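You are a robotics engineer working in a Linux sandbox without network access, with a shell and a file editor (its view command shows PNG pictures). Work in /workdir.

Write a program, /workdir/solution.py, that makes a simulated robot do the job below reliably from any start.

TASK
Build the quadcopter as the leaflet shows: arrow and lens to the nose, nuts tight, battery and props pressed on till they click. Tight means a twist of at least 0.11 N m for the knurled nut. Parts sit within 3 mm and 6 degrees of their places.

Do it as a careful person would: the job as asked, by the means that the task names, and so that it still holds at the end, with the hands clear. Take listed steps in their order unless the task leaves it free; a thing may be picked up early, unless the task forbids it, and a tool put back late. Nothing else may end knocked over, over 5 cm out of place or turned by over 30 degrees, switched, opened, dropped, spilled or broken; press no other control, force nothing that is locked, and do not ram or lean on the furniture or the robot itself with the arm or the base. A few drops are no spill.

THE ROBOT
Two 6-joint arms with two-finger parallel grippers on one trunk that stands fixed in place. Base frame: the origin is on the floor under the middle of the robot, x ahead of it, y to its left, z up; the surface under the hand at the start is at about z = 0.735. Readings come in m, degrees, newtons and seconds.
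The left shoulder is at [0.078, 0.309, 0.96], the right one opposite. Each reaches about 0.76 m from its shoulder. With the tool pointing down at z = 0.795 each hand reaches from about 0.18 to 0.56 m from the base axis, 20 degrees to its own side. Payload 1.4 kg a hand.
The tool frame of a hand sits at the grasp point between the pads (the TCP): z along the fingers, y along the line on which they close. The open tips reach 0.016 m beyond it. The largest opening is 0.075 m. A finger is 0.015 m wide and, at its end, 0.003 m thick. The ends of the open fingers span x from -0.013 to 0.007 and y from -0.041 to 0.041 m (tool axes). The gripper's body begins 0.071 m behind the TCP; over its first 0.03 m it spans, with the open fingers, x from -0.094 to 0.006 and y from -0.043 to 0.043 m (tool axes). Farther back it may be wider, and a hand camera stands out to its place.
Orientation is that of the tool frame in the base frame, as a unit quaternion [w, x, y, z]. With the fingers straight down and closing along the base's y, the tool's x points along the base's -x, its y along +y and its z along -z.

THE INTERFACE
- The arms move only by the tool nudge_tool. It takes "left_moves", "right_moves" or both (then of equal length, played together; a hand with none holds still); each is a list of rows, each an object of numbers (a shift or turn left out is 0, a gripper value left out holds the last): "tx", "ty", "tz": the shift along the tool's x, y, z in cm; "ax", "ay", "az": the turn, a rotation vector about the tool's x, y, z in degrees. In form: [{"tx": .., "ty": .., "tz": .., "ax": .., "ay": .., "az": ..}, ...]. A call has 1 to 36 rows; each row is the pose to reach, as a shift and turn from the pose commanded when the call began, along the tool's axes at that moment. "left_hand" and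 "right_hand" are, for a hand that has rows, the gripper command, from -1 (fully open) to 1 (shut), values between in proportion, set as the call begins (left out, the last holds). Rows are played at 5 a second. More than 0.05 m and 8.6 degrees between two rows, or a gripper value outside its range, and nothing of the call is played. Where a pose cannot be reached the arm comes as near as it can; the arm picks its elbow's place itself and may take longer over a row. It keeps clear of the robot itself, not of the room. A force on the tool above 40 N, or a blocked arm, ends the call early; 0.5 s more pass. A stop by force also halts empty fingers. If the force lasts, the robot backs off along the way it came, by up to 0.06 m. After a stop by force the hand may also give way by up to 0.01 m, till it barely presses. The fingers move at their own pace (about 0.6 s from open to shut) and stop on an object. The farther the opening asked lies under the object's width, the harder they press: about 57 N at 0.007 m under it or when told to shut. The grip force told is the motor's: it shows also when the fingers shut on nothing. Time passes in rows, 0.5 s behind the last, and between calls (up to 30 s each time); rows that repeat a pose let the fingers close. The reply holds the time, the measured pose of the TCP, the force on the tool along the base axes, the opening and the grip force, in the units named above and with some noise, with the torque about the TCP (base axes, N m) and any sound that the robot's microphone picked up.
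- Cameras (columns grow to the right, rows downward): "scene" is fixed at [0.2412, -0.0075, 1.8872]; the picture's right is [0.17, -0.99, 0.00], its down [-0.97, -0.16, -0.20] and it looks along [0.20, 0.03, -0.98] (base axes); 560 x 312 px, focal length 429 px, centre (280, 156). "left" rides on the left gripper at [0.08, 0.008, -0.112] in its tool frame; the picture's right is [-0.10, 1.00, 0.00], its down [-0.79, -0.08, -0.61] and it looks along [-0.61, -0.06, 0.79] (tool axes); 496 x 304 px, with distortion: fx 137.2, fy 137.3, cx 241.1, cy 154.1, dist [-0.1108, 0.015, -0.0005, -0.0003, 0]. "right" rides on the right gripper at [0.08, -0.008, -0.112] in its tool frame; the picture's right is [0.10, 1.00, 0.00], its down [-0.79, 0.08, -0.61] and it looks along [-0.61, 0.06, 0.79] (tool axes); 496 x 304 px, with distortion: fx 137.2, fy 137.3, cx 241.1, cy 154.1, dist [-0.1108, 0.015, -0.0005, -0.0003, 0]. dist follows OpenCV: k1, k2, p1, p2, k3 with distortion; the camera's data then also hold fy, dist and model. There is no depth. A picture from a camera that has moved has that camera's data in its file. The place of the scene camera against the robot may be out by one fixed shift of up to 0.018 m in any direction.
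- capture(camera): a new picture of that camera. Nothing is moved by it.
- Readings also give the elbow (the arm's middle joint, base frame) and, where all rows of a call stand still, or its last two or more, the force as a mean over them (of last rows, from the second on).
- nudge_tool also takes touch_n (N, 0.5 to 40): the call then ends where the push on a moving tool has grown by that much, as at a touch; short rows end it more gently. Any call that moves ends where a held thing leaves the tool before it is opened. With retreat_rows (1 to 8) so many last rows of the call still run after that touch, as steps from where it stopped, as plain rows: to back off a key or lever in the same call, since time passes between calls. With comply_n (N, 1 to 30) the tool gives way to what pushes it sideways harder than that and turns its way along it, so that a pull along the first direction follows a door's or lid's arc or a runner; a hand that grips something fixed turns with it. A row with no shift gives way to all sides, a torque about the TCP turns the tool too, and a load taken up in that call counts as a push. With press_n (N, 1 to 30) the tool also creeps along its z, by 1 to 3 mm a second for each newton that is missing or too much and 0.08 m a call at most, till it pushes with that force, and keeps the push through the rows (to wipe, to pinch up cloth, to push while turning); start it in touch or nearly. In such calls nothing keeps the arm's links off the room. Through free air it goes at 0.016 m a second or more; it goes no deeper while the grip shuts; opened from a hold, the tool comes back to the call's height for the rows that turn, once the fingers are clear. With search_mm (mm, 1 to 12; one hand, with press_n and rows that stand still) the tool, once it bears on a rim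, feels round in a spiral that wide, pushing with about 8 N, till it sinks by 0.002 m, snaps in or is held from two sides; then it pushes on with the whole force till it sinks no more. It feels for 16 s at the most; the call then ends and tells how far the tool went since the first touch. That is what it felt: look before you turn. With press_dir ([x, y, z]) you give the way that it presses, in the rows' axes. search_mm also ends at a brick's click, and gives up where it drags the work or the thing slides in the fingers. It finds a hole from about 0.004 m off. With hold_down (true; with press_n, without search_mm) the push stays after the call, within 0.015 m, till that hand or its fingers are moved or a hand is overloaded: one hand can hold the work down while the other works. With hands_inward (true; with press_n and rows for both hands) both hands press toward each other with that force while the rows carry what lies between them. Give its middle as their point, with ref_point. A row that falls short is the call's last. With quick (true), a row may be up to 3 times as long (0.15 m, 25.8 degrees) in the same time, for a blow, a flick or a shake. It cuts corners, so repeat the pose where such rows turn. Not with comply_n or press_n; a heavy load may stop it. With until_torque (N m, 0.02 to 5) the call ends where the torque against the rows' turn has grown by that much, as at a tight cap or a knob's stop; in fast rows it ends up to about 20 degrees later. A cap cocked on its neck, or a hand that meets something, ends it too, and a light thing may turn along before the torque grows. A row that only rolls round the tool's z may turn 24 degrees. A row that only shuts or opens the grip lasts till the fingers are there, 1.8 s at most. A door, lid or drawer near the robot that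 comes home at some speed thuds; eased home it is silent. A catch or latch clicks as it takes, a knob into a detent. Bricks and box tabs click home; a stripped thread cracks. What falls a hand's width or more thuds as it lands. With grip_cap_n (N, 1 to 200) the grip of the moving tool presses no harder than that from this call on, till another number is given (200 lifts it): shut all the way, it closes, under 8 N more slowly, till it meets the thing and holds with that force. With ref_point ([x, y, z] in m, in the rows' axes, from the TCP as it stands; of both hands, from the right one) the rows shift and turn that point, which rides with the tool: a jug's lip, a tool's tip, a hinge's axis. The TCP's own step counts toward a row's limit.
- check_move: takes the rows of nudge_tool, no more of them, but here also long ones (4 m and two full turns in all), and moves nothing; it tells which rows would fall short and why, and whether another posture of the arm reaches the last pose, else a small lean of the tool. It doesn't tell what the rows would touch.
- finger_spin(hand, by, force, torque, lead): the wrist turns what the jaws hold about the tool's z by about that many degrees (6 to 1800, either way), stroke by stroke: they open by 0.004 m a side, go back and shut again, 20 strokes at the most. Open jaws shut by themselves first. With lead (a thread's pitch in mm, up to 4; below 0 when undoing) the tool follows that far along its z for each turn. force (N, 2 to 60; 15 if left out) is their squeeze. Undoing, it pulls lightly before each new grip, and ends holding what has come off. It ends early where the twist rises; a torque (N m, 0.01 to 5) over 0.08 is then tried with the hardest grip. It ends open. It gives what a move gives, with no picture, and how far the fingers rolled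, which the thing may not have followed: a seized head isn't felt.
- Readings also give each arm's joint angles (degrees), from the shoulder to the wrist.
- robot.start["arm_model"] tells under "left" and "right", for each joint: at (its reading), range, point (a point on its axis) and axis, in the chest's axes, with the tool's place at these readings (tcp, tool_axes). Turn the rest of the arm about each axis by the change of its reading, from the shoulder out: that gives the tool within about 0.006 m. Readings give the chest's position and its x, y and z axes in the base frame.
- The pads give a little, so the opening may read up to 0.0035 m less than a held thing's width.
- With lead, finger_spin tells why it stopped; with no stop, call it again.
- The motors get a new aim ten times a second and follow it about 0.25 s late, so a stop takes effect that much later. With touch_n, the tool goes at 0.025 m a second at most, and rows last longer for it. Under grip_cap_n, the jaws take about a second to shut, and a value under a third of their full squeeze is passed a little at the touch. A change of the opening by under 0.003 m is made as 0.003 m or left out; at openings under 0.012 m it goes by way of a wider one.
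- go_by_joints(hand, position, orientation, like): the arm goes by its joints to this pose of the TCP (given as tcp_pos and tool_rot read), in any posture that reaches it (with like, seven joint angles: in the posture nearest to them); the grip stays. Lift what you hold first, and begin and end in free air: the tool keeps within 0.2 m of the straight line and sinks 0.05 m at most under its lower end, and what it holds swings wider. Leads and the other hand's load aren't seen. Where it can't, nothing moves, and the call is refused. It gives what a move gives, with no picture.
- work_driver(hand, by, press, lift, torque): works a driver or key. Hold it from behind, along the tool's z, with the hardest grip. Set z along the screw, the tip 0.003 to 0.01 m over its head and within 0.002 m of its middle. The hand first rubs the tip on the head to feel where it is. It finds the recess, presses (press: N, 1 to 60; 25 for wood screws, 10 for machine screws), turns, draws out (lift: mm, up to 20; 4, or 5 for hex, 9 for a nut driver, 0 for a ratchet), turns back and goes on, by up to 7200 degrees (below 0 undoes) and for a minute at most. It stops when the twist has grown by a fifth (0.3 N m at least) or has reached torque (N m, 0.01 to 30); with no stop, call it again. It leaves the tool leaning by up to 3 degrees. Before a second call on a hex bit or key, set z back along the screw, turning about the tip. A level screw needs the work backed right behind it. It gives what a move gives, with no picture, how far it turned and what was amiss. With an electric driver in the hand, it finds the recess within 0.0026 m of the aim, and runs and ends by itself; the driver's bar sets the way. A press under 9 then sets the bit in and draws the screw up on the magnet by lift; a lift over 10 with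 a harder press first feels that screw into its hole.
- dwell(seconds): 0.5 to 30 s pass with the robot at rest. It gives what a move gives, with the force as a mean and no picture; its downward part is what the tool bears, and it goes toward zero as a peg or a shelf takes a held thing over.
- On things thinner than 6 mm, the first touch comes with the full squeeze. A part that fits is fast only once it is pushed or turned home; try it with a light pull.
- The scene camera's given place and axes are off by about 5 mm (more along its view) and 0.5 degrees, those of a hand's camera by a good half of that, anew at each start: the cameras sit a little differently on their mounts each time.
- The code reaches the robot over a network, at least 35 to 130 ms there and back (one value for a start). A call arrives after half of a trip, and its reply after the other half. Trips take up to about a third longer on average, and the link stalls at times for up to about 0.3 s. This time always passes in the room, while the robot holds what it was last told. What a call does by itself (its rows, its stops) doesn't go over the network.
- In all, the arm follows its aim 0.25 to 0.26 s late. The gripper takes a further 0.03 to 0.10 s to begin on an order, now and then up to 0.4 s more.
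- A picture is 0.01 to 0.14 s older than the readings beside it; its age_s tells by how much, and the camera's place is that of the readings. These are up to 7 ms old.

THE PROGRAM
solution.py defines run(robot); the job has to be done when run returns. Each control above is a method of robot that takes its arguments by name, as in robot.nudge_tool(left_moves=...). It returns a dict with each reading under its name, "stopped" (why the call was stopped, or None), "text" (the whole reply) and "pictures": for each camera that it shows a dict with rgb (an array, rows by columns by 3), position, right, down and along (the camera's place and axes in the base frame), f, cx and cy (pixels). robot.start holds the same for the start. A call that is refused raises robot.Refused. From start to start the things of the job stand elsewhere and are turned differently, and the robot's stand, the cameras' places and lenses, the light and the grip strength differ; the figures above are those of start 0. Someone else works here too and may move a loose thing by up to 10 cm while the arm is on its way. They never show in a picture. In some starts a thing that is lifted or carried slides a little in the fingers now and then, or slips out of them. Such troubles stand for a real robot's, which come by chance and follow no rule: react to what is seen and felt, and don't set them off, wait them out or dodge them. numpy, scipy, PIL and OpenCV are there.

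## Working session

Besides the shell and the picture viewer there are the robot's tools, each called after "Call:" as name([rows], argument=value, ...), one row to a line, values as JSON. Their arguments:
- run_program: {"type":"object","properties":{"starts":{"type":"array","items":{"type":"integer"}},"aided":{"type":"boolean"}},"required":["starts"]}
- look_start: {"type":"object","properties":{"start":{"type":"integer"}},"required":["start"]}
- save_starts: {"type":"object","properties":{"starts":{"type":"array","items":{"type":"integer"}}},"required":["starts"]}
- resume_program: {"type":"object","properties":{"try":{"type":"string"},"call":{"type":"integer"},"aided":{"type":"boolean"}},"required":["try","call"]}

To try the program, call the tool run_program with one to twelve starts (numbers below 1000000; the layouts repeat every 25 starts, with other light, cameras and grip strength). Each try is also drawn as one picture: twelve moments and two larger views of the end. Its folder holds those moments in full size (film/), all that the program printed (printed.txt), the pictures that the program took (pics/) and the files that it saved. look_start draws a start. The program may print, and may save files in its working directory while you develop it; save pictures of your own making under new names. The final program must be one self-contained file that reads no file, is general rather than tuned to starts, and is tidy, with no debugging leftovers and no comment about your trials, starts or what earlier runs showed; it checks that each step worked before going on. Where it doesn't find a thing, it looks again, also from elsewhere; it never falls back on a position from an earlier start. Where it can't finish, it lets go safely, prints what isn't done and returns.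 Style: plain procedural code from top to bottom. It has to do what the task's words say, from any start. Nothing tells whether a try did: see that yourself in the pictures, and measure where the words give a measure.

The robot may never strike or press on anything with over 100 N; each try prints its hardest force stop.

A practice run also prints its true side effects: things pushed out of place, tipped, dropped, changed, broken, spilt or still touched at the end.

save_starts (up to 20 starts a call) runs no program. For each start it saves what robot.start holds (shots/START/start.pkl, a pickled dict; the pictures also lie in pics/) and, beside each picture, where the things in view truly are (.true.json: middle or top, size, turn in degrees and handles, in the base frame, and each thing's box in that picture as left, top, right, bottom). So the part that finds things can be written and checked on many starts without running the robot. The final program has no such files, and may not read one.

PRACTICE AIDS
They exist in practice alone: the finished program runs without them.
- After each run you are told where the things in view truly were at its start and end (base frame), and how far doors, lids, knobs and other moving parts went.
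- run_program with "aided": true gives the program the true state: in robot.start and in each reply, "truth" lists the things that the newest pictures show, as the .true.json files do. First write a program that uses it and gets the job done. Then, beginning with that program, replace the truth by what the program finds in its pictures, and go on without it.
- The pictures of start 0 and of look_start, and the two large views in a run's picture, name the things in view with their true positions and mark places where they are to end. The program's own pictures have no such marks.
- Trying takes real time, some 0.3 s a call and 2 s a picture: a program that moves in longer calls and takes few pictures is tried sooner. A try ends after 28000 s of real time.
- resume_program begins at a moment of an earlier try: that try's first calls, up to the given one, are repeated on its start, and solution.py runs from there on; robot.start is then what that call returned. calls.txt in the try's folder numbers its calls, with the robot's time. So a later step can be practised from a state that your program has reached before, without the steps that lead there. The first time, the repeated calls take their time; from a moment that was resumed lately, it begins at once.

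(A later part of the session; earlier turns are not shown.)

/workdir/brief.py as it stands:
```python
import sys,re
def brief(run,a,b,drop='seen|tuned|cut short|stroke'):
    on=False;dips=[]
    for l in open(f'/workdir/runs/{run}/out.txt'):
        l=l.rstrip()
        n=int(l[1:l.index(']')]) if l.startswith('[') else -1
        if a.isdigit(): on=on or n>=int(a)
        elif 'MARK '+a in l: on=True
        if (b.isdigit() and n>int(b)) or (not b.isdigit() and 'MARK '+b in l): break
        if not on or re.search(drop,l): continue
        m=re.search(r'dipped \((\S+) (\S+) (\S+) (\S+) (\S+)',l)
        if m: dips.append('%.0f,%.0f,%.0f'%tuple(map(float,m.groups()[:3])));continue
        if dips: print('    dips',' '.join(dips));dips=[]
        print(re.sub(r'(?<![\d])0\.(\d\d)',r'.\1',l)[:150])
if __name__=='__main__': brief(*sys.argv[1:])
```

Call:
run_program(starts=[118,119,122,123,124,125,128,129,131,132,142,145])

```text
start 118: the program ran to its end; ended at 2785 s after 1252 calls; force stops 0; side effects: none; picture: runs/025_start118/film.png
truly, at the start (base frame, m): motor arm middle [0.305, 0.255, 0.762], turned 90.0 degrees; motor arm middle [0.367, 0.255, 0.762], turned 90.0 degrees; motor arm middle [0.429, 0.255, 0.762], turned 90.0 degrees; motor arm middle [0.534, 0.364, 0.762], turned -156.0 degrees; arm clamp plate middle [0.335, 0.13, 0.757], turned -90.0 degrees; motor driver board middle [0.352, -0.042, 0.751], turned -148.0 degrees; autopilot board middle [0.505, 0.044, 0.751], turned -137.0 degrees; nose camera middle [0.546, 0.203, 0.758], turned 112.0 degrees; top deck middle [0.542, -0.28, 0.766], turned -90.0 degrees; knurled nut middle [0.481, -0.201, 0.753], turned 145.0 degrees; knurled nut middle [0.271, -0.12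, 0.753], turned 132.0 degrees; knurled nut middle [0.353, -0.163, 0.753], turned 65.0 degrees; knurled nut middle [0.282, -0.209, 0.753], turned 105.0 degrees; clip-in battery middle [0.547, -0.484, 0.761], turned 176.0 degrees; orange push-on prop middle [0.278, -0.45, 0.754], turned -75.0 degrees; green push-on prop middle [0.385, -0.268, 0.754], turned 2.0 degrees
truly, at the end (base frame, m): motor arm middle [0.419, -0.012, 0.765], turned 135.0 degrees; motor arm middle [0.533, -0.015, 0.765], turned 44.0 degrees; motor arm middle [0.529, -0.128, 0.765], turned -47.0 degrees; motor arm middle [0.417, -0.125, 0.765], turned -136.0 degrees; arm clamp plate middle [0.475, -0.07, 0.756], turned 177.0 degrees; motor driver board middle [0.476, -0.07, 0.762], turned -92.0 degrees; autopilot board middle [0.476, -0.07, 0.77], turned -93.0 degrees; nose camera middle [0.412, -0.067, 0.762], turned -92.0 degrees; top deck middle [0.463, -0.069, 0.777], turned -92.0 degrees; knurled nut middle [0.445, -0.098, 0.793], turned 151.0 degrees; knurled nut middle [0.448, -0.04, 0.793], turned 142.0 degrees; knurled nut middle [0.503, -0.1, 0.793], turned 34.0 degrees; knurled nut middle [0.505, -0.042, 0.793], turned 27.0 degrees; clip-in battery middle [0.476, -0.07, 0.801], turned -91.0 degrees; orange push-on prop middle [0.381, 0.026, 0.784], turned 135.0 degrees; green push-on prop middle [0.572, 0.023, 0.784], turned 149.0 degrees

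start 119: the program ran to its end; ended at 2555 s after 1022 calls; force stops 0; side effects: none; picture: runs/025_start119/film.png
truly, at the start (base frame, m): motor arm middle [0.488, 0.39, 0.762], turned -22.0 degrees; motor arm middle [0.417, 0.255, 0.762], turned 90.0 degrees; motor arm middle [0.495, 0.27, 0.762], turned 91.0 degrees; motor arm middle [0.541, 0.255, 0.762], turned 90.0 degrees; arm clamp plate middle [0.385, 0.13, 0.757], turned -90.0 degrees; motor driver board middle [0.424, -0.166, 0.751], turned -104.0 degrees; autopilot board middle [0.565, 0.13, 0.757], turned -90.0 degrees; nose camera middle [0.56, 0.027, 0.758], turned 59.0 degrees; top deck middle [0.592, -0.28, 0.766], turned -90.0 degrees; knurled nut middle [0.3, -0.175, 0.743], turned -89.0 degrees; knurled nut middle [0.341, -0.136, 0.753], turned -45.0 degrees; clip-in battery middle [0.568, -0.352, 0.761], turned -90.0 degrees; orange push-on prop middle [0.315, -0.506, 0.754], turned -89.0 degrees; green push-on prop middle [0.506, -0.248, 0.754], turned 90.0 degrees; orange push-on prop middle [0.408, -0.224, 0.754], turned -1.0 degrees; green push-on prop middle [0.447, -0.437, 0.754], turned -95.0 degrees
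truly, at the end (base frame, m): motor arm middle [0.58, -0.128, 0.765], turned -46.0 degrees; motor arm middle [0.585, -0.016, 0.765], turned 42.0 degrees; motor arm middle [0.47, -0.012, 0.765], turned 134.0 degrees; motor arm middle [0.468, -0.125, 0.765], turned -136.0 degrees; arm clamp plate middle [0.526, -0.07, 0.756], turned 178.0 degrees; motor driver board middle [0.526, -0.07, 0.762], turned 88.0 degrees; autopilot board middle [0.526, -0.07, 0.77], turned -92.0 degrees; nose camera middle [0.462, -0.067, 0.762], turned -92.0 degrees; top deck middle [0.513, -0.07, 0.777], turned -92.0 degrees; knurled nut middle [0.556, -0.042, 0.793], turned -46.0 degrees; knurled nut middle [0.498, -0.04, 0.793], turned -120.0 degrees; clip-in battery middle [0.526, -0.07, 0.801], turned -91.0 degrees; orange push-on prop middle [0.618, -0.166, 0.784], turned -1.0 degrees; green push-on prop middle [0.429, -0.162, 0.784], turned 44.0 degrees; orange push-on prop middle [0.433, 0.027, 0.784], turned 135.0 degrees; green push-on prop middle [0.625, 0.02, 0.784], turned 162.0 degrees

start 122: the program ran to its end; ended at 2981 s after 1370 calls; force stops 0; side effects: none; picture: runs/025_start122/film.png
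truly, at the start (base frame, m): motor arm middle [0.301, 0.562, 0.759], turned -115.0 degrees; motor arm middle [0.367, 0.405, 0.762], turned 90.0 degrees; motor arm middle [0.429, 0.405, 0.762], turned 90.0 degrees; motor arm middle [0.468, 0.533, 0.762], turned -28.0 degrees; arm clamp plate middle [0.335, 0.28, 0.757], turned -90.0 degrees; motor driver board middle [0.31, 0.125, 0.751], turned 101.0 degrees; autopilot board middle [0.535, 0.313, 0.754], turned 105.0 degrees; nose camera middle [0.551, 0.447, 0.758], turned -21.0 degrees; top deck middle [0.542, -0.13, 0.766], turned -90.0 degrees; knurled nut middle [0.399, -0.361, 0.753], turned 174.0 degrees; knurled nut middle [0.272, -0.116, 0.753], turned -145.0 degrees; knurled nut middle [0.251, 0.126, 0.741], turned 110.0 degrees; clip-in battery middle [0.54, -0.226, 0.761], turned -180.0 degrees; orange push-on prop middle [0.291, -0.355, 0.754], turned -111.0 degrees; green push-on prop middle [0.357, -0.193, 0.754], turned 92.0 degrees; orange push-on prop middle [0.401, -0.201, 0.754], turned 84.0 degrees
truly, at the end (base frame, m): motor arm middle [0.42, 0.139, 0.765], turned 133.0 degrees; motor arm middle [0.534, 0.133, 0.765], turned 42.0 degrees; motor arm middle [0.417, 0.025, 0.765], turned -135.0 degrees; motor arm middle [0.529, 0.022, 0.765], turned -46.0 degrees; arm clamp plate middle [0.475, 0.08, 0.756], turned -3.0 degrees; motor driver board middle [0.475, 0.08, 0.762], turned 177.0 degrees; autopilot board middle [0.475, 0.08, 0.77], turned -93.0 degrees; nose camera middle [0.411, 0.083, 0.762], turned -92.0 degrees; top deck middle [0.462, 0.081, 0.777], turned -93.0 degrees; knurled nut middle [0.502, 0.05, 0.793], turned 120.0 degrees; knurled nut middle [0.447, 0.11, 0.793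], turned -10.0 degrees; knurled nut middle [0.444, 0.052, 0.793], turned -143.0 degrees; knurled nut middle [0.505, 0.108, 0.793], turned -167.0 degrees; clip-in battery middle [0.475, 0.08, 0.801], turned -93.0 degrees; orange push-on prop middle [0.383, 0.178, 0.784], turned 133.0 degrees; green push-on prop middle [0.379, -0.013, 0.784], turned -136.0 degrees

start 123: the program ran to its end; ended at 1066 s after 484 calls; force stops 0; side effects: none; picture: runs/025_start123/film.png
truly, at the start (base frame, m): motor arm middle [0.372, 0.317, 0.762], turned -96.0 degrees; motor arm middle [0.467, 0.255, 0.762], turned 90.0 degrees; motor arm middle [0.529, 0.255, 0.762], turned 90.0 degrees; motor arm middle [0.642, 0.297, 0.762], turned 97.0 degrees; arm clamp plate middle [0.435, 0.13, 0.757], turned -90.0 degrees; motor driver board middle [0.561, 0.1, 0.754], turned 81.0 degrees; autopilot board middle [0.635, 0.011, 0.751], turned 124.0 degrees; nose camera middle [0.726, 0.303, 0.758], turned 141.0 degrees; top deck middle [0.613, -0.253, 0.766], turned 177.0 degrees; knurled nut middle [0.535, -0.512, 0.753], turned 104.0 degrees; knurled nut middle [0.53, -0.34, 0.753], turned -93.0 degrees; knurled nut middle [0.431, -0.5, 0.753], turned 161.0 degrees; knurled nut middle [0.478, -0.529, 0.741], turned -133.0 degrees; clip-in battery middle [0.64, -0.405, 0.761], turned -100.0 degrees; orange push-on prop middle [0.491, -0.206, 0.754], turned 1.0 degrees; green push-on prop middle [0.575, -0.505, 0.754], turned -80.0 degrees
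truly, at the end (base frame, m): motor arm middle [0.518, -0.126, 0.765], turned -136.0 degrees; motor arm middle [0.631, -0.127, 0.765], turned -46.0 degrees; motor arm middle [0.52, -0.012, 0.765], turned 133.0 degrees; motor arm middle [0.631, -0.013, 0.765], turned 46.0 degrees; arm clamp plate middle [0.574, -0.071, 0.756], turned -90.0 degrees; motor driver board middle [0.574, -0.071, 0.762], turned 0.0 degrees; autopilot board middle [0.406, -0.03, 0.751], turned 41.0 degrees; nose camera middle [0.727, 0.305, 0.758], turned 142.0 degrees; top deck middle [0.613, -0.253, 0.766], turned 177.0 degrees; knurled nut middle [0.535, -0.512, 0.753], turned 104.0 degrees; knurled nut middle [0.53, -0.34, 0.753], turned -93.0 degrees; knurled nut middle [0.431, -0.5, 0.753], turned 161.0 degrees; knurled nut middle [0.478, -0.529, 0.741], turned -133.0 degrees; clip-in battery middle [0.64, -0.405, 0.761], turned -100.0 degrees; orange push-on prop middle [0.491, -0.206, 0.754], turned 2.0 degrees; green push-on prop middle [0.575, -0.506, 0.754], turned -80.0 degrees

start 124: the program ran to its end; ended at 2932 s after 1263 calls; force stops 0; side effects: none; picture: runs/025_start124/film.png
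truly, at the start (base frame, m): motor arm middle [0.341, 0.426, 0.762], turned -6.0 degrees; motor arm middle [0.377, 0.346, 0.762], turned -4.0 degrees; motor arm middle [0.46, 0.084, 0.762], turned 161.0 degrees; motor arm middle [0.491, 0.305, 0.762], turned 90.0 degrees; arm clamp plate middle [0.335, 0.18, 0.757], turned -90.0 degrees; motor driver board middle [0.307, -0.032, 0.751], turned 32.0 degrees; autopilot board middle [0.579, 0.359, 0.751], turned 130.0 degrees; nose camera middle [0.543, 0.216, 0.758], turned 133.0 degrees; top deck middle [0.533, -0.282, 0.766], turned 2.0 degrees; knurled nut middle [0.268, 0.03, 0.753], turned -31.0 degrees; knurled nut middle [0.436, -0.146, 0.753], turned 76.0 degrees; knurled nut middle [0.275, -0.223, 0.753], turned -150.0 degrees; knurled nut middle [0.266, -0.127, 0.753], turned -177.0 degrees; clip-in battery middle [0.514, -0.456, 0.761], turned -13.0 degrees; orange push-on prop middle [0.3, -0.375, 0.757], turned -90.0 degrees; green push-on prop middle [0.392, -0.375, 0.757], turned -90.0 degrees
truly, at the end (base frame, m): motor arm middle [0.42, -0.079, 0.765], turned -133.0 degrees; motor arm middle [0.533, -0.075, 0.765], turned -43.0 degrees; motor arm middle [0.53, 0.038, 0.765], turned 47.0 degrees; motor arm middle [0.416, 0.033, 0.765], turned 138.0 degrees; arm clamp plate middle [0.476, -0.021, 0.756], turned -179.0 degrees; motor driver board middle [0.475, -0.02, 0.762], turned -89.0 degrees; autopilot board middle [0.475, -0.02, 0.77], turned -89.0 degrees; nose camera middle [0.411, -0.021, 0.762], turned -89.0 degrees; top deck middle [0.463, -0.021, 0.777], turned -89.0 degrees; knurled nut middle [0.446, 0.008, 0.793], turned 14.0 degrees; knurled nut middle [0.447, -0.05, 0.793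], turned 78.0 degrees; knurled nut middle [0.505, -0.049, 0.793], turned 92.0 degrees; clip-in battery middle [0.476, -0.02, 0.801], turned 91.0 degrees; orange push-on prop middle [0.578, -0.112, 0.787], turned 158.0 degrees; green push-on prop middle [0.566, 0.077, 0.784], turned 168.0 degrees; orange push-on prop middle [0.319, -0.469, 0.754], turned -5.0 degrees

start 125: the program ran to its end; ended at 2725 s after 1210 calls; force stops 0; side effects: none; picture: runs/025_start125/film.png
truly, at the start (base frame, m): motor arm middle [0.498, 0.465, 0.746], turned 176.0 degrees; motor arm middle [0.372, 0.361, 0.762], turned -71.0 degrees; motor arm middle [0.479, 0.305, 0.762], turned 90.0 degrees; motor arm middle [0.541, 0.305, 0.762], turned 90.0 degrees; arm clamp plate middle [0.385, 0.18, 0.757], turned -90.0 degrees; motor driver board middle [0.403, 0.024, 0.751], turned 164.0 degrees; autopilot board middle [0.584, 0.087, 0.751], turned 45.0 degrees; nose camera middle [0.592, 0.338, 0.758], turned 41.0 degrees; top deck middle [0.592, -0.23, 0.766], turned -90.0 degrees; knurled nut middle [0.346, 0.024, 0.753], turned 100.0 degrees; knurled nut middle [0.397, 0.093, 0.753], turned 0.0 degrees; knurled nut middle [0.503, -0.249, 0.753], turned -12.0 degrees; knurled nut middle [0.436, -0.327, 0.753], turned -18.0 degrees; clip-in battery middle [0.579, -0.423, 0.761], turned -148.0 degrees; orange push-on prop middle [0.325, -0.346, 0.754], turned 71.0 degrees; green push-on prop middle [0.504, -0.139, 0.754], turned -34.0 degrees
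truly, at the end (base frame, m): motor arm middle [0.469, 0.037, 0.765], turned 135.0 degrees; motor arm middle [0.58, -0.076, 0.765], turned -45.0 degrees; motor arm middle [0.583, 0.035, 0.765], turned 43.0 degrees; motor arm middle [0.468, -0.076, 0.765], turned -134.0 degrees; arm clamp plate middle [0.525, -0.02, 0.756], turned -91.0 degrees; motor driver board middle [0.525, -0.02, 0.762], turned 89.0 degrees; autopilot board middle [0.525, -0.02, 0.77], turned -91.0 degrees; nose camera middle [0.461, -0.018, 0.762], turned -91.0 degrees; top deck middle [0.512, -0.019, 0.777], turned -91.0 degrees; knurled nut middle [0.495, -0.048, 0.793], turned 17.0 degrees; knurled nut middle [0.554, 0.009, 0.793], turned -48.0 degrees; knurled nut middle [0.496, 0.01, 0.793], turned 68.0 degrees; clip-in battery middle [0.525, -0.019, 0.801], turned -91.0 degrees; orange push-on prop middle [0.618, -0.115, 0.784], turned 16.0 degrees; green push-on prop middle [0.43, -0.115, 0.784], turned -134.0 degrees; orange push-on prop middle [0.43, 0.075, 0.784], turned 135.0 degrees

start 128: the program ran to its end; ended at 3181 s after 1362 calls; force stops 0; side effects: none; picture: runs/025_start128/film.png
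truly, at the start (base frame, m): motor arm middle [0.373, 0.47, 0.762], turned -96.0 degrees; motor arm middle [0.458, 0.55, 0.762], turned -82.0 degrees; motor arm middle [0.529, 0.405, 0.762], turned 90.0 degrees; motor arm middle [0.622, 0.536, 0.761], turned 169.0 degrees; arm clamp plate middle [0.435, 0.28, 0.757], turned -90.0 degrees; motor driver board middle [0.485, 0.19, 0.753], turned 149.0 degrees; autopilot board middle [0.605, 0.289, 0.756], turned 118.0 degrees; nose camera middle [0.591, 0.459, 0.758], turned 74.0 degrees; top deck middle [0.593, -0.105, 0.766], turned 168.0 degrees; knurled nut middle [0.449, -0.368, 0.753], turned -106.0 degrees; knurled nut middle [0.446, 0.108, 0.753], turned -73.0 degrees; clip-in battery middle [0.613, -0.238, 0.761], turned 152.0 degrees; orange push-on prop middle [0.4, -0.275, 0.757], turned -90.0 degrees; green push-on prop middle [0.497, -0.297, 0.754], turned 83.0 degrees; orange push-on prop middle [0.538, -0.275, 0.757], turned -90.0 degrees; green push-on prop middle [0.43, 0.003, 0.754], turned -41.0 degrees
truly, at the end (base frame, m): motor arm middle [0.516, 0.025, 0.765], turned -137.0 degrees; motor arm middle [0.522, 0.139, 0.765], turned 131.0 degrees; motor arm middle [0.633, 0.135, 0.765], turned 44.0 degrees; motor arm middle [0.63, 0.022, 0.765], turned -46.0 degrees; arm clamp plate middle [0.575, 0.08, 0.756], turned 177.0 degrees; motor driver board middle [0.575, 0.079, 0.762], turned 87.0 degrees; autopilot board middle [0.575, 0.079, 0.77], turned -93.0 degrees; nose camera middle [0.511, 0.082, 0.762], turned -92.0 degrees; top deck middle [0.562, 0.081, 0.777], turned -93.0 degrees; knurled nut middle [0.547, 0.11, 0.793], turned -23.0 degrees; knurled nut middle [0.605, 0.107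, 0.793], turned -115.0 degrees; clip-in battery middle [0.575, 0.081, 0.801], turned 86.0 degrees; orange push-on prop middle [0.487, 0.18, 0.784], turned -49.0 degrees; green push-on prop middle [0.672, 0.172, 0.784], turned 156.0 degrees; orange push-on prop middle [0.667, -0.017, 0.784], turned -5.0 degrees; green push-on prop middle [0.476, -0.012, 0.784], turned 43.0 degrees

start 129: the program ran to its end; ended at 3622 s after 1403 calls; force stops 0; side effects: none; picture: runs/025_start129/film.png
truly, at the start (base frame, m): motor arm middle [0.39, 0.448, 0.762], turned 94.0 degrees; motor arm middle [0.467, 0.355, 0.762], turned 90.0 degrees; motor arm middle [0.529, 0.355, 0.762], turned 90.0 degrees; motor arm middle [0.591, 0.355, 0.762], turned 90.0 degrees; arm clamp plate middle [0.435, 0.23, 0.757], turned -90.0 degrees; motor driver board middle [0.554, 0.198, 0.754], turned -96.0 degrees; autopilot board middle [0.636, 0.205, 0.754], turned -128.0 degrees; nose camera middle [0.703, 0.419, 0.758], turned -174.0 degrees; top deck middle [0.613, -0.128, 0.766], turned -3.0 degrees; knurled nut middle [0.379, -0.153, 0.753], turned 96.0 degrees; knurled nut middle [0.514, -0.061, 0.753], turned 142.0 degrees; knurled nut middle [0.432, 0.073, 0.753], turned 84.0 degrees; knurled nut middle [0.497, 0.111, 0.753], turned 177.0 degrees; clip-in battery middle [0.632, -0.345, 0.761], turned 125.0 degrees; orange push-on prop middle [0.442, -0.429, 0.745], turned -10.0 degrees; green push-on prop middle [0.374, -0.293, 0.754], turned -60.0 degrees
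truly, at the end (base frame, m): motor arm middle [0.547, 0.028, 0.771], turned -118.0 degrees; motor arm middle [0.625, 0.169, 0.769], turned 60.0 degrees; motor arm middle [0.517, 0.14, 0.769], turned 148.0 degrees; motor arm middle [0.655, 0.061, 0.771], turned -29.0 degrees; arm clamp plate middle [0.585, 0.099, 0.761], turned -164.0 degrees; motor driver board middle [0.585, 0.099, 0.767], turned -74.0 degrees; autopilot board middle [0.585, 0.099, 0.775], turned -74.0 degrees; nose camera middle [0.524, 0.082, 0.766], turned -74.0 degrees; top deck middle [0.572, 0.096, 0.781], turned -74.0 degrees; knurled nut middle [0.605, 0.135, 0.797], turned -121.0 degrees; knurled nut middle [0.55, 0.12, 0.797], turned 62.0 degrees; clip-in battery middle [0.585, 0.1, 0.805], turned 105.0 degrees; orange push-on prop middle [0.702, 0.035, 0.79], turned 32.0 degrees; green push-on prop middle [0.522, -0.019, 0.79], turned 62.0 degrees; orange push-on prop middle [0.49, 0.13, 0.762], turned 93.0 degrees; green push-on prop middle [0.651, 0.216, 0.787], turned 180.0 degrees

start 131: the program ran to its end; ended at 2635 s after 1212 calls; force stops 0; side effects: none; picture: runs/025_start131/film.png
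truly, at the start (base frame, m): motor arm middle [0.384, 0.252, 0.762], turned 84.0 degrees; motor arm middle [0.405, 0.36, 0.762], turned 3.0 degrees; motor arm middle [0.47, 0.26, 0.762], turned -106.0 degrees; motor arm middle [0.686, 0.309, 0.762], turned -167.0 degrees; arm clamp plate middle [0.385, 0.13, 0.757], turned -90.0 degrees; motor driver board middle [0.323, 0.052, 0.751], turned 160.0 degrees; autopilot board middle [0.541, 0.109, 0.754], turned 17.0 degrees; nose camera middle [0.595, 0.18, 0.758], turned -81.0 degrees; top deck middle [0.549, -0.296, 0.766], turned 88.0 degrees; knurled nut middle [0.459, -0.231, 0.753], turned -76.0 degrees; knurled nut middle [0.368, -0.339, 0.753], turned -3.0 degrees; knurled nut middle [0.314, -0.023, 0.753], turned 93.0 degrees; clip-in battery middle [0.579, -0.492, 0.761], turned 69.0 degrees; orange push-on prop middle [0.336, -0.467, 0.754], turned -54.0 degrees; green push-on prop middle [0.45, -0.484, 0.754], turned 100.0 degrees; orange push-on prop middle [0.488, -0.425, 0.757], turned -90.0 degrees
truly, at the end (base frame, m): motor arm middle [0.579, -0.128, 0.765], turned -46.0 degrees; motor arm middle [0.467, -0.126, 0.765], turned -135.0 degrees; motor arm middle [0.468, -0.013, 0.765], turned 135.0 degrees; motor arm middle [0.582, -0.015, 0.765], turned 44.0 degrees; arm clamp plate middle [0.524, -0.07, 0.756], turned 178.0 degrees; motor driver board middle [0.524, -0.07, 0.762], turned 88.0 degrees; autopilot board middle [0.524, -0.071, 0.77], turned -92.0 degrees; nose camera middle [0.461, -0.068, 0.762], turned -92.0 degrees; top deck middle [0.511, -0.07, 0.777], turned -91.0 degrees; knurled nut middle [0.496, -0.041, 0.793], turned -33.0 degrees; knurled nut middle [0.495, -0.099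, 0.793], turned -49.0 degrees; knurled nut middle [0.554, -0.042, 0.793], turned -172.0 degrees; knurled nut middle [0.553, -0.1, 0.793], turned 1.0 degrees; clip-in battery middle [0.524, -0.071, 0.801], turned 89.0 degrees; orange push-on prop middle [0.43, 0.026, 0.784], turned 135.0 degrees; green push-on prop middle [0.429, -0.165, 0.784], turned 45.0 degrees

start 132: the program ran to its end; ended at 3357 s after 1498 calls; force stops 0; side effects: none; picture: runs/025_start132/film.png
truly, at the start (base frame, m): motor arm middle [0.335, 0.186, 0.762], turned 151.0 degrees; motor arm middle [0.342, 0.341, 0.762], turned -147.0 degrees; motor arm middle [0.429, 0.205, 0.762], turned 90.0 degrees; motor arm middle [0.502, 0.287, 0.762], turned -91.0 degrees; arm clamp plate middle [0.335, 0.08, 0.757], turned -90.0 degrees; motor driver board middle [0.351, -0.041, 0.751], turned -81.0 degrees; autopilot board middle [0.536, -0.001, 0.751], turned 14.0 degrees; nose camera middle [0.556, 0.105, 0.758], turned -61.0 degrees; top deck middle [0.542, -0.33, 0.766], turned -90.0 degrees; knurled nut middle [0.333, -0.193, 0.753], turned 125.0 degrees; knurled nut middle [0.295, -0.032, 0.753], turned -150.0 degrees; knurled nut middle [0.285, -0.577, 0.743], turned 0.0 degrees; knurled nut middle [0.271, -0.323, 0.753], turned 178.0 degrees; clip-in battery middle [0.492, -0.518, 0.761], turned -17.0 degrees; orange push-on prop middle [0.261, -0.452, 0.754], turned -87.0 degrees; green push-on prop middle [0.31, -0.281, 0.754], turned 0.0 degrees
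truly, at the end (base frame, m): motor arm middle [0.415, -0.188, 0.765], turned -135.0 degrees; motor arm middle [0.527, -0.191, 0.765], turned -47.0 degrees; motor arm middle [0.53, -0.077, 0.765], turned 44.0 degrees; motor arm middle [0.416, -0.075, 0.765], turned 135.0 degrees; arm clamp plate middle [0.472, -0.133, 0.756], turned 178.0 degrees; motor driver board middle [0.472, -0.133, 0.762], turned -92.0 degrees; autopilot board middle [0.472, -0.133, 0.77], turned -92.0 degrees; nose camera middle [0.408, -0.131, 0.762], turned -92.0 degrees; top deck middle [0.46, -0.132, 0.777], turned -92.0 degrees; knurled nut middle [0.444, -0.102, 0.793], turned -145.0 degrees; knurled nut middle [0.5, -0.162, 0.793], turned 94.0 degrees; knurled nut middle [0.442, -0.16, 0.793], turned -166.0 degrees; knurled nut middle [0.502, -0.104, 0.793], turned 111.0 degrees; clip-in battery middle [0.473, -0.132, 0.801], turned 88.0 degrees; orange push-on prop middle [0.378, -0.037, 0.784], turned 136.0 degrees; green push-on prop middle [0.377, -0.226, 0.784], turned -134.0 degrees

start 142: the program ran to its end; ended at 3106 s after 1222 calls; force stops 0; side effects: none; picture: runs/025_start142/film.png
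truly, at the start (base frame, m): motor arm middle [0.405, 0.305, 0.762], turned 90.0 degrees; motor arm middle [0.462, 0.36, 0.762], turned 94.0 degrees; motor arm middle [0.567, 0.281, 0.762], turned -170.0 degrees; motor arm middle [0.673, 0.435, 0.762], turned -130.0 degrees; arm clamp plate middle [0.435, 0.18, 0.757], turned -90.0 degrees; motor driver board middle [0.581, 0.093, 0.751], turned 127.0 degrees; autopilot board middle [0.64, 0.17, 0.755], turned -16.0 degrees; nose camera middle [0.611, 0.334, 0.758], turned -107.0 degrees; top deck middle [0.626, -0.213, 0.766], turned -177.0 degrees; clip-in battery middle [0.624, -0.439, 0.761], turned -114.0 degrees; orange push-on prop middle [0.376, -0.462, 0.754], turned -67.0 degrees; green push-on prop middle [0.486, -0.354, 0.754], turned -74.0 degrees; orange push-on prop middle [0.538, -0.375, 0.757], turned -90.0 degrees; green push-on prop middle [0.402, -0.295, 0.754], turned -103.0 degrees; carbon arm middle [0.299, 0.684, 0.952], turned 3.0 degrees; drone prop middle [0.163, 0.718, 0.953], turned 8.0 degrees
truly, at the end (base frame, m): motor arm middle [0.52, -0.077, 0.765], turned -134.0 degrees; motor arm middle [0.518, 0.037, 0.765], turned 136.0 degrees; motor arm middle [0.632, -0.077, 0.765], turned -46.0 degrees; motor arm middle [0.633, 0.036, 0.765], turned 44.0 degrees; arm clamp plate middle [0.575, -0.02, 0.756], turned -90.0 degrees; motor driver board middle [0.575, -0.02, 0.762], turned 179.0 degrees; autopilot board middle [0.575, -0.02, 0.77], turned -90.0 degrees; nose camera middle [0.512, -0.02, 0.762], turned -90.0 degrees; top deck middle [0.563, -0.02, 0.777], turned -90.0 degrees; knurled nut middle [0.605, 0.009, 0.793], turned 120.0 degrees; knurled nut middle [0.546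, 0.009, 0.793], turned 146.0 degrees; clip-in battery middle [0.576, -0.02, 0.801], turned -90.0 degrees; orange push-on prop middle [0.48, 0.074, 0.784], turned 136.0 degrees; green push-on prop middle [0.672, 0.073, 0.784], turned 164.0 degrees; orange push-on prop middle [0.669, -0.116, 0.784], turned -1.0 degrees; green push-on prop middle [0.483, -0.116, 0.784], turned 46.0 degrees

start 145: the program ran to its end; ended at 882 s after 364 calls; force stops 0; side effects: qd arm3 is still touched; picture: runs/025_start145/film.png
truly, at the start (base frame, m): motor arm middle [0.455, 0.305, 0.762], turned 90.0 degrees; motor arm middle [0.517, 0.305, 0.762], turned 90.0 degrees; motor arm middle [0.579, 0.305, 0.762], turned 90.0 degrees; motor arm middle [0.641, 0.305, 0.762], turned 90.0 degrees; arm clamp plate middle [0.485, 0.18, 0.757], turned -90.0 degrees; motor driver board middle [0.434, 0.019, 0.751], turned 95.0 degrees; autopilot board middle [0.642, 0.122, 0.751], turned 99.0 degrees; nose camera middle [0.692, 0.283, 0.758], turned 119.0 degrees; top deck middle [0.644, -0.441, 0.766], turned -118.0 degrees; knurled nut middle [0.512, -0.035, 0.753], turned 180.0 degrees; knurled nut middle [0.475, -0.05, 0.753], turned 7.0 degrees; knurled nut middle [0.415, -0.328, 0.753], turned 137.0 degrees; knurled nut middle [0.427, -0.068, 0.753], turned -153.0 degrees; clip-in battery middle [0.654, -0.112, 0.761], turned -27.0 degrees; orange push-on prop middle [0.45, -0.375, 0.757], turned -90.0 degrees; green push-on prop middle [0.511, -0.168, 0.754], turned 16.0 degrees
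truly, at the end (base frame, m): motor arm middle [0.455, 0.305, 0.762], turned 90.0 degrees; motor arm middle [0.517, 0.305, 0.762], turned 90.0 degrees; motor arm middle [0.579, 0.305, 0.762], turned 90.0 degrees; motor arm middle [0.372, 0.384, 0.967], turned 15.0 degrees; arm clamp plate middle [0.485, 0.18, 0.757], turned -90.0 degrees; motor driver board middle [0.434, 0.019, 0.751], turned 94.0 degrees; autopilot board middle [0.642, 0.122, 0.751], turned 99.0 degrees; nose camera middle [0.692, 0.283, 0.758], turned 118.0 degrees; top deck middle [0.497, -0.469, 0.761], turned -67.0 degrees; knurled nut middle [0.512, -0.035, 0.753], turned 179.0 degrees; knurled nut middle [0.475, -0.05, 0.753], turned 7.0 degrees; knurled nut middle [0.415, -0.328, 0.753], turned 137.0 degrees; knurled nut middle [0.427, -0.068, 0.753], turned -153.0 degrees; clip-in battery middle [0.743, -0.305, 0.761], turned 43.0 degrees; orange push-on prop middle [0.45, -0.375, 0.757], turned -90.0 degrees; green push-on prop middle [0.511, -0.168, 0.754], turned 16.0 degrees
```

```bash
cd /workdir
for s in 118 119 122 123 124 125 128 129 131 132 142 145; do echo "== $s"; grep -E "MARK (nut 1|battery|check|end)|Not done|built|Error|^\[[0-9]+\] real" runs/025_start$s/out.txt | cut -c1-130 | tr '\n' ';'; echo; done
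```

```text
== 118
[376] MARK nut 1 t=799 real=1795;[702] MARK battery t=1772 real=4436;[1235] MARK check t=2745 real=6381;[1250] MARK end t=2779 real=6404;[1252] The quadcopter is built.;[1252] real 6408 s cpu 274 s;
== 119
[321] MARK nut 1 t=694 real=1291;[636] MARK battery t=1771 real=4632;[1005] MARK check t=2514 real=5926;[1020] MARK end t=2549 real=5950;[1022] Not done: nut 3.;[1022] real 5953 s cpu 222 s;
== 122
[378] MARK nut 1 t=820 real=1698;[646] MARK battery t=1610 real=4049;[1251] MARK check t=2802 real=6425;[1368] MARK end t=2974 real=6768;[1370] The quadcopter is built.;[1370] real 6772 s cpu 325 s;
== 123
[482] MARK end t=1058 real=2173;[484] Not done: camera, autopilot, deck, nut 1, nut 2, nut 3, nut 4, battery, green prop 1, green prop 2, orange prop 1, orange pr;[484] real 2178 s cpu 91 s;
== 124
[388] MARK nut 1 t=833 real=1715;[749] MARK battery t=1906 real=4766;[1261] MARK end t=2926 real=6525;[1263] Not done: green prop 2, orange prop 1, orange prop 2.;[1263] real 6528 s cpu 253 s;
== 125
[377] MARK nut 1 t=814 real=1513;[687] MARK battery t=1851 real=5119;[1118] MARK check t=2593 real=6669;[1208] MARK end t=2718 real=6963;[1210] The quadcopter is built.;[1210] real 6967 s cpu 195 s;
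== 128
[410] MARK nut 1 t=915 real=1936;[744] MARK battery t=2127 real=6267;[1258] MARK check t=3028 real=8080;[1360] MARK end t=3173 real=8367;[1362] The quadcopter is built.;[1362] real 8370 s cpu 176 s;
== 129
[511] MARK nut 1 t=1114 real=2323;[871] MARK battery t=2459 real=6713;[1401] MARK end t=3615 real=8424;[1403] Not done: orange prop 2.;[1403] real 8427 s cpu 251 s;
== 131
[419] MARK nut 1 t=894 real=1710;[684] MARK battery t=1717 real=4446;[1195] MARK check t=2595 real=6298;[1210] MARK end t=2628 real=6319;[1212] The quadcopter is built.;[1212] real 6322 s cpu 203 s;
== 132
[375] MARK nut 1 t=807 real=1594;[682] MARK battery t=1848 real=4288;[1456] MARK check t=3287 real=7366;[1496] MARK end t=3351 real=7483;[1498] The quadcopter is built.;[1498] real 7487 s cpu 519 s;
== 142
[381] MARK nut 1 t=804 real=1676;[775] MARK battery t=2280 real=6418;[1139] MARK check t=2973 real=7705;[1220] MARK end t=3100 real=7900;[1222] Not done: nut 4.;[1222] real 7903 s cpu 202 s;
== 145
[362] MARK end t=876 real=1826;[364] Not done: arm 1, arm 2, arm 3, arm 4, clamp, driver, camera, autopilot, deck, nut 1, nut 2, nut 3, nut 4, battery, green pro;[364] real 1835 s cpu 125 s;
```

```bash
cd /workdir; cat odd.py | head -30; python3 odd.py "" 025_start118 025_start119 025_start122 025_start125 025_start128 025_start131 025_start142 | cut -c1-1500
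```

```text
import sys,re
def odd(run,upto='nut 1'):
    out=[];dips=0;cur=''
    for l in open(f'/workdir/runs/{run}/out.txt'):
        l=re.sub(r'(?<![\d])0\.(\d\d)',r'.\1',l.rstrip());n=l[1:l.find(']')];w=l.split()[1:]
        if not w: continue
        if 'dipped' in l: dips+=1;continue
        if w[0] in('seen','tuned') or 'has slid' in l:
            if 'has slid' in l: cur+=' slid@'+n
            continue
        if dips: cur+=' D%d'%dips;dips=0
        if w[0]=='MARK':
            out.append(cur);cur='%s@%s:'%(' '.join(w[1:-2]),n)
            if upto and 'MARK '+upto in l: break
        elif w[0]=='PLAN':
            m=re.search(r'PLAN (.*) (left|right) (False|\(.*\)) (\d+) \S+ (\S+) (\S+) (\S+)',l)
            cur+=' |%s%s%s w%.0f t%.0f/%.0f'%('' if cur.startswith(m[1]+'@') else m[1]+' ',m[2][0],'~'+m[4] if m[3]=='False' else '',float(m[5]),float(m[6]),float(m[7]))
        elif w[0]=='there?':
            if float(w[2])<.55 or float(w[3])<.3: cur+=' ?%s(%s %s %s)'%(n,w[2],w[3],' '.join(w[4:]).replace('(','').replace(')',''))
        elif w[0]=='lifted':
            if float(w[2])<.5: cur+=' L'+w[2]
        elif w[0]=='seated?':
            if float(w[2])<.5 or max(abs(float(x.strip('()'))) for x in w[3:6])>1.8: cur+=' S%s(%s)'%(n,' '.join(w[2:]))
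        elif 'not between' in l: cur+=' LOST@'+n
        elif w[0]=='NOPLAN': cur+=' NOPLAN@'+n
        elif w[0]=='TEXT' and 'torque' not in l: cur+=' T@%s[%s]'%(n,re.sub(r'stopped in row \d+ \(\w+ hand\): ','',l[l.find('TEXT')+5:])[:28])
        elif w[0]=='pressed': cur+=' P'+w[1]
        elif w[0]=='round': cur+=' R(%s z%s)'%(' '.join(w[2:4]),w[6])
        elif 'not where' in l: cur+=' OFF@'+n
        elif w[0] in('Not','The','Traceback'): cur+=' '+' '.join(w)[:120]
== 025_start118
   arm 1@43: |driver r~2 w44 t5/5 |nut 1 r~2 w16 t5/5 |r w16 t45/45 D1
   arm 4@150: |l~2 w16 t15/15 |r w16 t20/20 D3
   clamp@203: |r w46 t20/20 ?205(.70 .29 .28 2.3 3.6 2.6) D1
   camera@252: |l~2 w20 t15/15 |r w20 t10/10 D1
   autopilot@293: |r w41 t30/30 D9
   nut 1@376: |r w16 t20/20 T@386[the held thing left the tool] |r~2 w16 t17/20 LOST@388 |r w16 t20/20 D1 R(220 10.0 z2.8))
   nut 2@444: |r w16 t25/25 D5 R(140 25 z2.8))
   nut 4@578: |r w16 t20/20 slid@587 |r w16 t20/5 D15 R(215 10.0 z1.5)) S701(.42 (.79 .35 -.01 .00 .00 -.04))
   battery@702: |r w32 t20/20 D1 P16 P24 P31 T@729[the arm was blocked (hand on] P38 T@731[the arm was blocked (hand on] P44 S736(.89 (-.87 -.56 1.9 .02 .26 -.04)) |r w32 t15/15 D1 T@758[heard: snap] P16
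   green prop 1@763: |r~2 w14 t28/46 |l w14 t30/30 D2 D2 T@831[heard: snap] P16
   orange prop 1@908: |r~2 w14 t43/36 |r w14 t25/25 D1 P16 P24 T@943[heard: snap] P31
   green prop 2@989: |r~2 w14 t33/41 |r w14 t0/0 D1 P16 P24 T@1024[heard: snap] P31
   orange prop 2@1108: |r~3 w20 t5/4 ?1110(.83 .26 .27 91 .34 1.9) ?1122(.83 .26 .26 91 .26 .39) |r~2 w14 t36/55 ?1124(.90 .28 .28 91 .16 .46) |r~2 w14 t36/56 |l w14 t5/5 D2 P16 T@1160[heard: snap] P24
   end@1250: The quadcopter is built.
== 025_start119
   arm 1@41: |driver r~2 w44 t5/5 |r w16 t45/45 D1
   arm 4@137: |l~2 w16 t0/0 |r w16 t15/15 D1
   camera@229: |l~2 w20 t30/30 |r w20 t15/15 D2
   nut 3@472: |l~3 w16 t15/16 |r w16 t10/10 ?482(.12 .42 .57 90 9.4 110) |l~3 w16 t15/16 slid@498 |l~2 w16 t35/55 |r w16 t20/20 D1 R(220 10.0 z.90))
   nut 4@576: |r w16 t25/25 D1 R(220 10.0 z-.24)) S635(.49 (-.23 -.67 .00 -.01 .00 1.1))
   battery@636: |r w32 t25/25 ?638(.50 .78 .76 .41 .89 2.8) |r w32 t25/25 D1 T@662[heard: snap] P16
   green prop 1@667: |r~3 w20 t1/1 |l~2 w14 t52/40 |l w14 t45/45 D1 P16 T@719[heard: snap] P24
   orange prop 1@770: |r~3 w20 t6/4 |l~2 w14 t36/55 |r w14 t30/30 D2 T@822[heard: snap] P16
   green prop 2@831: |r~2 w14 t4/59 |r w14 t5/5 D1 T@863[heard: snap] P16
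   orange prop 2@872: |r~2 w14 t34/55 ?874(.93 .27 .28 90 .25 2.1) |l w14 t10/10 D2 P16 P24 T@918[heard: snap] P31
   end@1020: Not done: nut 3.
== 025_start122
   arm 1@77: |green prop 1 l~2 w14 t25/39 |green prop 1 r~3 w20 t10/9 |l w16 t30/30 D1
   arm 3@159: |l w16 t5/5 D1 S188(.51 (2.2 -.55 .91 .69 -.32 -.13))
   camera@286: |l w20 t25/25 D5
   nut 2@457: |l w16 t15/15 ?459(.54 .91 .91 .18 .24 45) slid@470 D2 D4 R(220 10.0 z.77))
   battery@646: |r~2 w32 t0/0 |l w32 t10/10 D1 P16 T@689[heard: snap] P24
   green prop 1@694: |l~2 w14 t52/40 T@706[the held thing left the tool] |l~2 w14 t39/40 LOST@708 |r~2 w14 t49/40 |l w14 t25/25 D2 P16 P24 T@757[heard: snap] P31
   orange prop 1@808: |r~2 w14 t19/44 ?812(.67 .16 .15 90 .61 1.7) |r~2 w14 t19/44 ?822(.72 .16 .15 90 .66 1.7) |r w14 t30/30 D2 D2 P16 P24 T@870[heard: snap] T@870[the arm was blocked; the com] P31
   green prop 2@931: |r~2 w14 t27/51 LOST@942 |r~2 w14 t25/51 ?948(.92 .25 .25 89 .18 .22) |r~3 w20 t2/1 |r~2 w14 t41/36 LOST@979 |r~2 w14 t50/40 T@993[the held thing left the tool] |r~2 w14 t44/26 LOST@995 |r w14 t5/5 D2 P16 P24 T@1028[heard: snap] P31 S1032(.14 (-5.0 4.3 1.0 .02 .23 -2.8))
   orange prop 2@1148: |r~3 w20 t1/1 ?1150(.78 .24 .25 91 .75 1.3) ?1162(.71 .28 .28 89 .17 .51) |r~2 w14 t34/41 ?1164(.83 .14 .14 90 .21 1.00) |l w14 t0/1 D2 P16 P24 T@1203[heard: snap] P31
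   end@1368: The quadcopter is built.
== 025_start125
   arm 1@43: |autopilot l~2 w41 t30/30 ?57(.65 .24 .24 .19 .31 .20) |green prop 2 r~2 w14 t44/31 |l w16 t45/45 D1
   arm 2@105: |l~2 w16 t5/5 |r w16 t45/45 D1
   arm 3@147: |l~3 w28 t5/5 |l~2 w28 t37/55 |l w16 t20/20 D1
   arm 4@201: |l~2 w16 t5/5 |r w16 t35/35 D1
   deck@344: |r w44 t35/35 ?346(.06 .13 .26 .67 12.0 29) |r w44 t35/35 D1
   battery@687: |r w32 t25/25 D1 T@713[heard: snap] P16
   green prop 1@718: |l~2 w14 t50/40 |l w14 t35/35 D2 D2 P16 T@802[heard: snap] P24
   orange prop 1@859: |r~2 w14 t30/60 ?863(.87 .28 .27 90 .34 2.1) |r w14 t35/35 D1 P16 P24 T@898[heard: snap] T@898[the arm was blocked; the com] P31 T@912[the held thing left the tool]
   green prop 2@964: |r w14 t5/5 D2 P16 T@988[heard: snap] P24
   orange prop 2@1070: |r~2 w14 t8/55 |l w14 t5/5 D1 T@1109[heard: snap] P16
   end@1208: The quadcopter is built.
== 025_start128
   arm 1@43: |driver l~2 w44 t3/5 |green prop 2 r~2 w14 t45/45 |l~2 w28 t33/40 ?78(.34 .11 .41 .29 26 28) |l~2 w16 t35/35 |l w16 t45/45 D3
   arm 4@186: |l~2 w16 t0/0 |r w16 t35/35 D1
   clamp@231: |l w13 t30/30 ?235(.68 .26 .24 2.0 5.9 2.3) L.49 |l w13 t30/30 D1
   driver@257: |l w44 t35/35 L.45 |l w44 t35/35 T@267[the held thing left the tool] |l~2 w44 t28/35 LOST@269 |l w44 t24/35 D1
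   autopilot@318: |l~2 w41 t17/10 |l w41 t30/30 D2
   deck@357: |r~2 w44 t25/25 ?376(.58 -.01 .10 .80 1.1 180) |l w44 t40/40 ?384(.50 .71 .71 .21 .38 .31) D1
   nut 2@492: |l w16 t30/30 D2 R(135 25 z7.4)) R(135 25 z2.1)) S562(.30 (.03 -.22 -.01 -.00 -.00 .46))
   nut 3@563: |r w16 t40/40 |r w16 t40/40 ?569(.05 .03 .67 .18 7.5 .39) |r w16 t40/40 D3 R(115 30 z1.5))
   battery@744: |r~2 w32 t35/35 |l w32 t30/30 slid@777 D2 T@791[heard: snap] P16
   green prop 1@796: |r~2 w14 t3/59 ?812(.26 .15 .71 .25 11.6 1.1) |l w14 t40/40 D2 D2 P16 T@858[heard: snap] P24 S862(.32 (-1.4 .91 .77 .11 -.85 -.55))
   orange prop 1@955: |r w14 t51/50 D2 D2 P16 T@1001[heard: snap] T@1001[the arm was blocked; the com] P24
   green prop 2@1087: |r w14 t20/20 D2 P16 T@1114[heard: snap] P24
   orange prop 2@1123: |r~2 w14 t5/5 |l w14 t10/10 D2 P16 P24 T@1160[heard: snap] P31
   end@1360: The quadcopter is built.
== 025_start131
   arm 1@79: |green prop 1 r~2 w14 t38/36 |l~2 w16 t35/35 |r w16 t40/40 D1
   arm 3@163: |l~2 w16 t0/0 |r w16 t15/15 D1
   clamp@234: |r w46 t20/20 ?238(.51 .22 .22 2.5 4.4 2.5) |r w46 t19/20 ?248(.58 .23 .23 2.0 4.3 2.2) D3
   autopilot@341: |l~2 w41 t15/20 |r w41 t25/25 D1
   deck@379: |r~2 w44 t10/10 ?395(.53 .70 .70 .26 .09 .21) |r w44 t25/25 D1 S418(.46 (-.92 -.47 .71 -.01 .04 -.07))
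   nut 1@419: |r w16 t30/30 L.40 |r w16 t30/30 D1 R(125 25 z2.4))
   nut 2@494: |r w16 t35/35 D1 R(105 30 z2.8)) S569(.47 (.14 .13 -.01 -.01 .01 .53))
   nut 4@626: |r w16 t25/25 D1 R(220 10.0 z3.7)) S683(.34 (-.85 -.93 -.00 -.00 .00 1.6))
   battery@684: |r w32 t25/25 ?686(.53 .73 .73 .29 .51 .66) D1 P16 T@708[heard: snap] P24
   green prop 1@713: |l w14 t40/40 D2 D2 T@751[heard: snap] P16
   orange prop 1@790: |r w14 t30/30 D2 T@809[heard: snap] P16
   green prop 2@904: |r~2 w14 t6/59 |r~3 w20 t4/4 ?916(.89 .24 .25 91 .76 .77) |l~2 w14 t50/40 |r w14 t0/0 D2 P16 P24 P31 T@977[heard: snap] P38
   orange prop 2@1089: |r~2 w14 t47/40 |l w14 t10/10 D2 P16 T@1130[heard: snap] P24
   end@1210: The quadcopter is built.
== 025_start142
   arm 1@41: |nut 2 r~2 w16 t15/15 |l~2 w16 t45/45 |r w16 t50/50 D2
   arm 2@100: |l~2 w16 t20/20 |l w16 t50/50 ?119(.74 .24 .24 1.2 .81 1.1) D1
   arm 4@169: |l~2 w16 t0/0 |r w16 t25/25 D1
   driver@251: |l w44 t40/40 L.43 |l w44 t41/40 D1
   autopilot@297: |l~2 w41 t34/45 |r w41 t45/45 D1
   deck@339: |r~2 w28 t35/35 |r w44 t40/40 D1
   nut 2@464: |r w16 t30/30 D1 R(115 30 z11.0)) R(115 30 z-.62)) T@529[the held thing left the tool] R(115 30 z6.4)) R(115 30 z1.9)) S553(.45 (2.2 -2.5 -.01 .00 -.01 4.3))
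   nut 4@648: |r~2 w16 t7/60 ?652(.29 .63 .40 90 7.5 1.0) |r~3 w16 t35/16 ?658(.34 .44 .60 90 8.4 60) |r~2 w16 t6/60 ?664(.46 .56 .38 90 7.0 .29) |l w16 t35/35 D2 R(100 40 z2.2))
   battery@775: |r w32 t35/35 D1 P16 T@802[heard: snap] P24
   green prop 1@807: |r~2 w14 t45/45 |l w14 t45/45 D2 D2 P16 T@864[heard: snap] P24 S868(.80 (-2.4 1.1 1.2 .51 .80 .40))
   orange prop 1@910: |r w14 t40/40 D1 P16 P24 T@934[heard: snap] T@934[the arm was blocked; the com] P31
   green prop 2@944: |r~2 w14 t42/36 |r w14 t10/10 D2 P16 T@987[heard: snap] P24
   orange prop 2@1073: |r~2 w14 t41/50 LOST@1084 |r~2 w14 t14/61 |l w14 t15/15 D2 P16 P24 T@1130[heard: snap] P31
   end@1220: Not done: nut 4.
```

```bash
cd /workdir; python3 brief.py 025_start119 505 577 | cut -c1-150 | tail -32; echo; python3 brief.py 025_start142 680 776 | cut -c1-150 | tail -24
```

```text
[505] there? 19.3 .73 .55 ((.56 90 (1.7 8.2)))
[508] down (-2.3 -.13 -1.3 .01 .57 .30) (.21 .90 -.40) (-.77 39 124 20.0 54 80)
[512] lifted (17.5 .90 3.2) 14.6 (1.1 1.1)
[517] there? 26 .95 .90 ((.91 .41 (1.5 58)))
[517] PLAN nut 3 right (-29 -29) 1 1.3 16.5 20 19.9
[521] there? 23 1.00 .91 ((.92 .17 (.51 87)))
[524] down (-1.3 -.30 1.1 -.05 .31 -.28) (-.79 .30 -.41) (37 37 107 28 72 -59)
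[528] lifted (28 .95 .58) 15.4 (.76 .21)
[530] over (25 1.00 .41) (931 .88 6.2) (-.19 3.7 27 -.03 -.15 .30) (25 43 77 41 89 1.5)
    dips -0,0,-3
[536]    down (.49 -.14 -.94 .15 -.05 .07) (.38 .30 1.2)
[541] round right 220 10.0 (.39 .26 .90) (926 .84 9.9) (26 56 60 69 80 -110)
[543]   back (.21 .47 .80)
[545]   back (.24 1.4 1.3)
[547]   back (1.1 1.1 1.3)
[549]   back (.24 2.4 1.8)
[551]   back (.48 .86 2.0)
[553]   back (.09 .67 2.1)
[555]   back (.24 1.9 1.4)
[557]   back (-.19 .84 1.7)
[559]   back (-.14 1.5 .55)
[561]   back (.88 1.6 .34)
[563]   back (1.0 3.6 .69)
[565]   back (.55 2.1 .61)
[567]   back (.93 1.5 .32)
[569]   back (.00 .47 1.3)
[571]   back (-.16 .34 .98)
[575] seated? 31 .71 (-.68 .12 -.20 -.01 -.02 -.17)
[576] MARK nut 4 t=1593 real=4169
[576] PLAN nut 4 right (-29 29) 1 1.4 16.5 25 25

[730]   back (-.38 1.0 1.8)
[732]   back (.69 -.07 1.8)
[734]   back (-.25 -.37 .19)
[736]   back (-.67 -.02 1.7)
[738]   back (-.24 -.07 1.0)
[740]   back (-.88 1.5 .92)
[742]   back (-.72 .14 .90)
[744]   back (-1.4 -.17 2.1)
[746]   back (.16 -.11 1.3)
[748]   back (-.53 .36 1.6)
[750]   back (-1.9 .42 .12)
[752]   back (-1.0 .98 -.19)
[754]   back (-1.6 -.27 .68)
[756]   back (-.78 .24 .80)
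[758]   back (-.82 -.13 .37)
[760]   back (-2.0 .05 -.19)
[762]   back (-2.0 -.86 -.03)
[764]   back (-2.5 -2.1 .24)
[766]   back (-.94 -.22 .01)
[768]   back (-1.2 -.58 -.12)
[770]   back (-2.0 -.70 .28)
[774] seated? 33 .69 (-.32 .04 .12 -.01 -.00 -.35)
[775] MARK battery t=2280 real=6418
[775] PLAN battery right (.00 .00) 1 3.2 32 35 35
```

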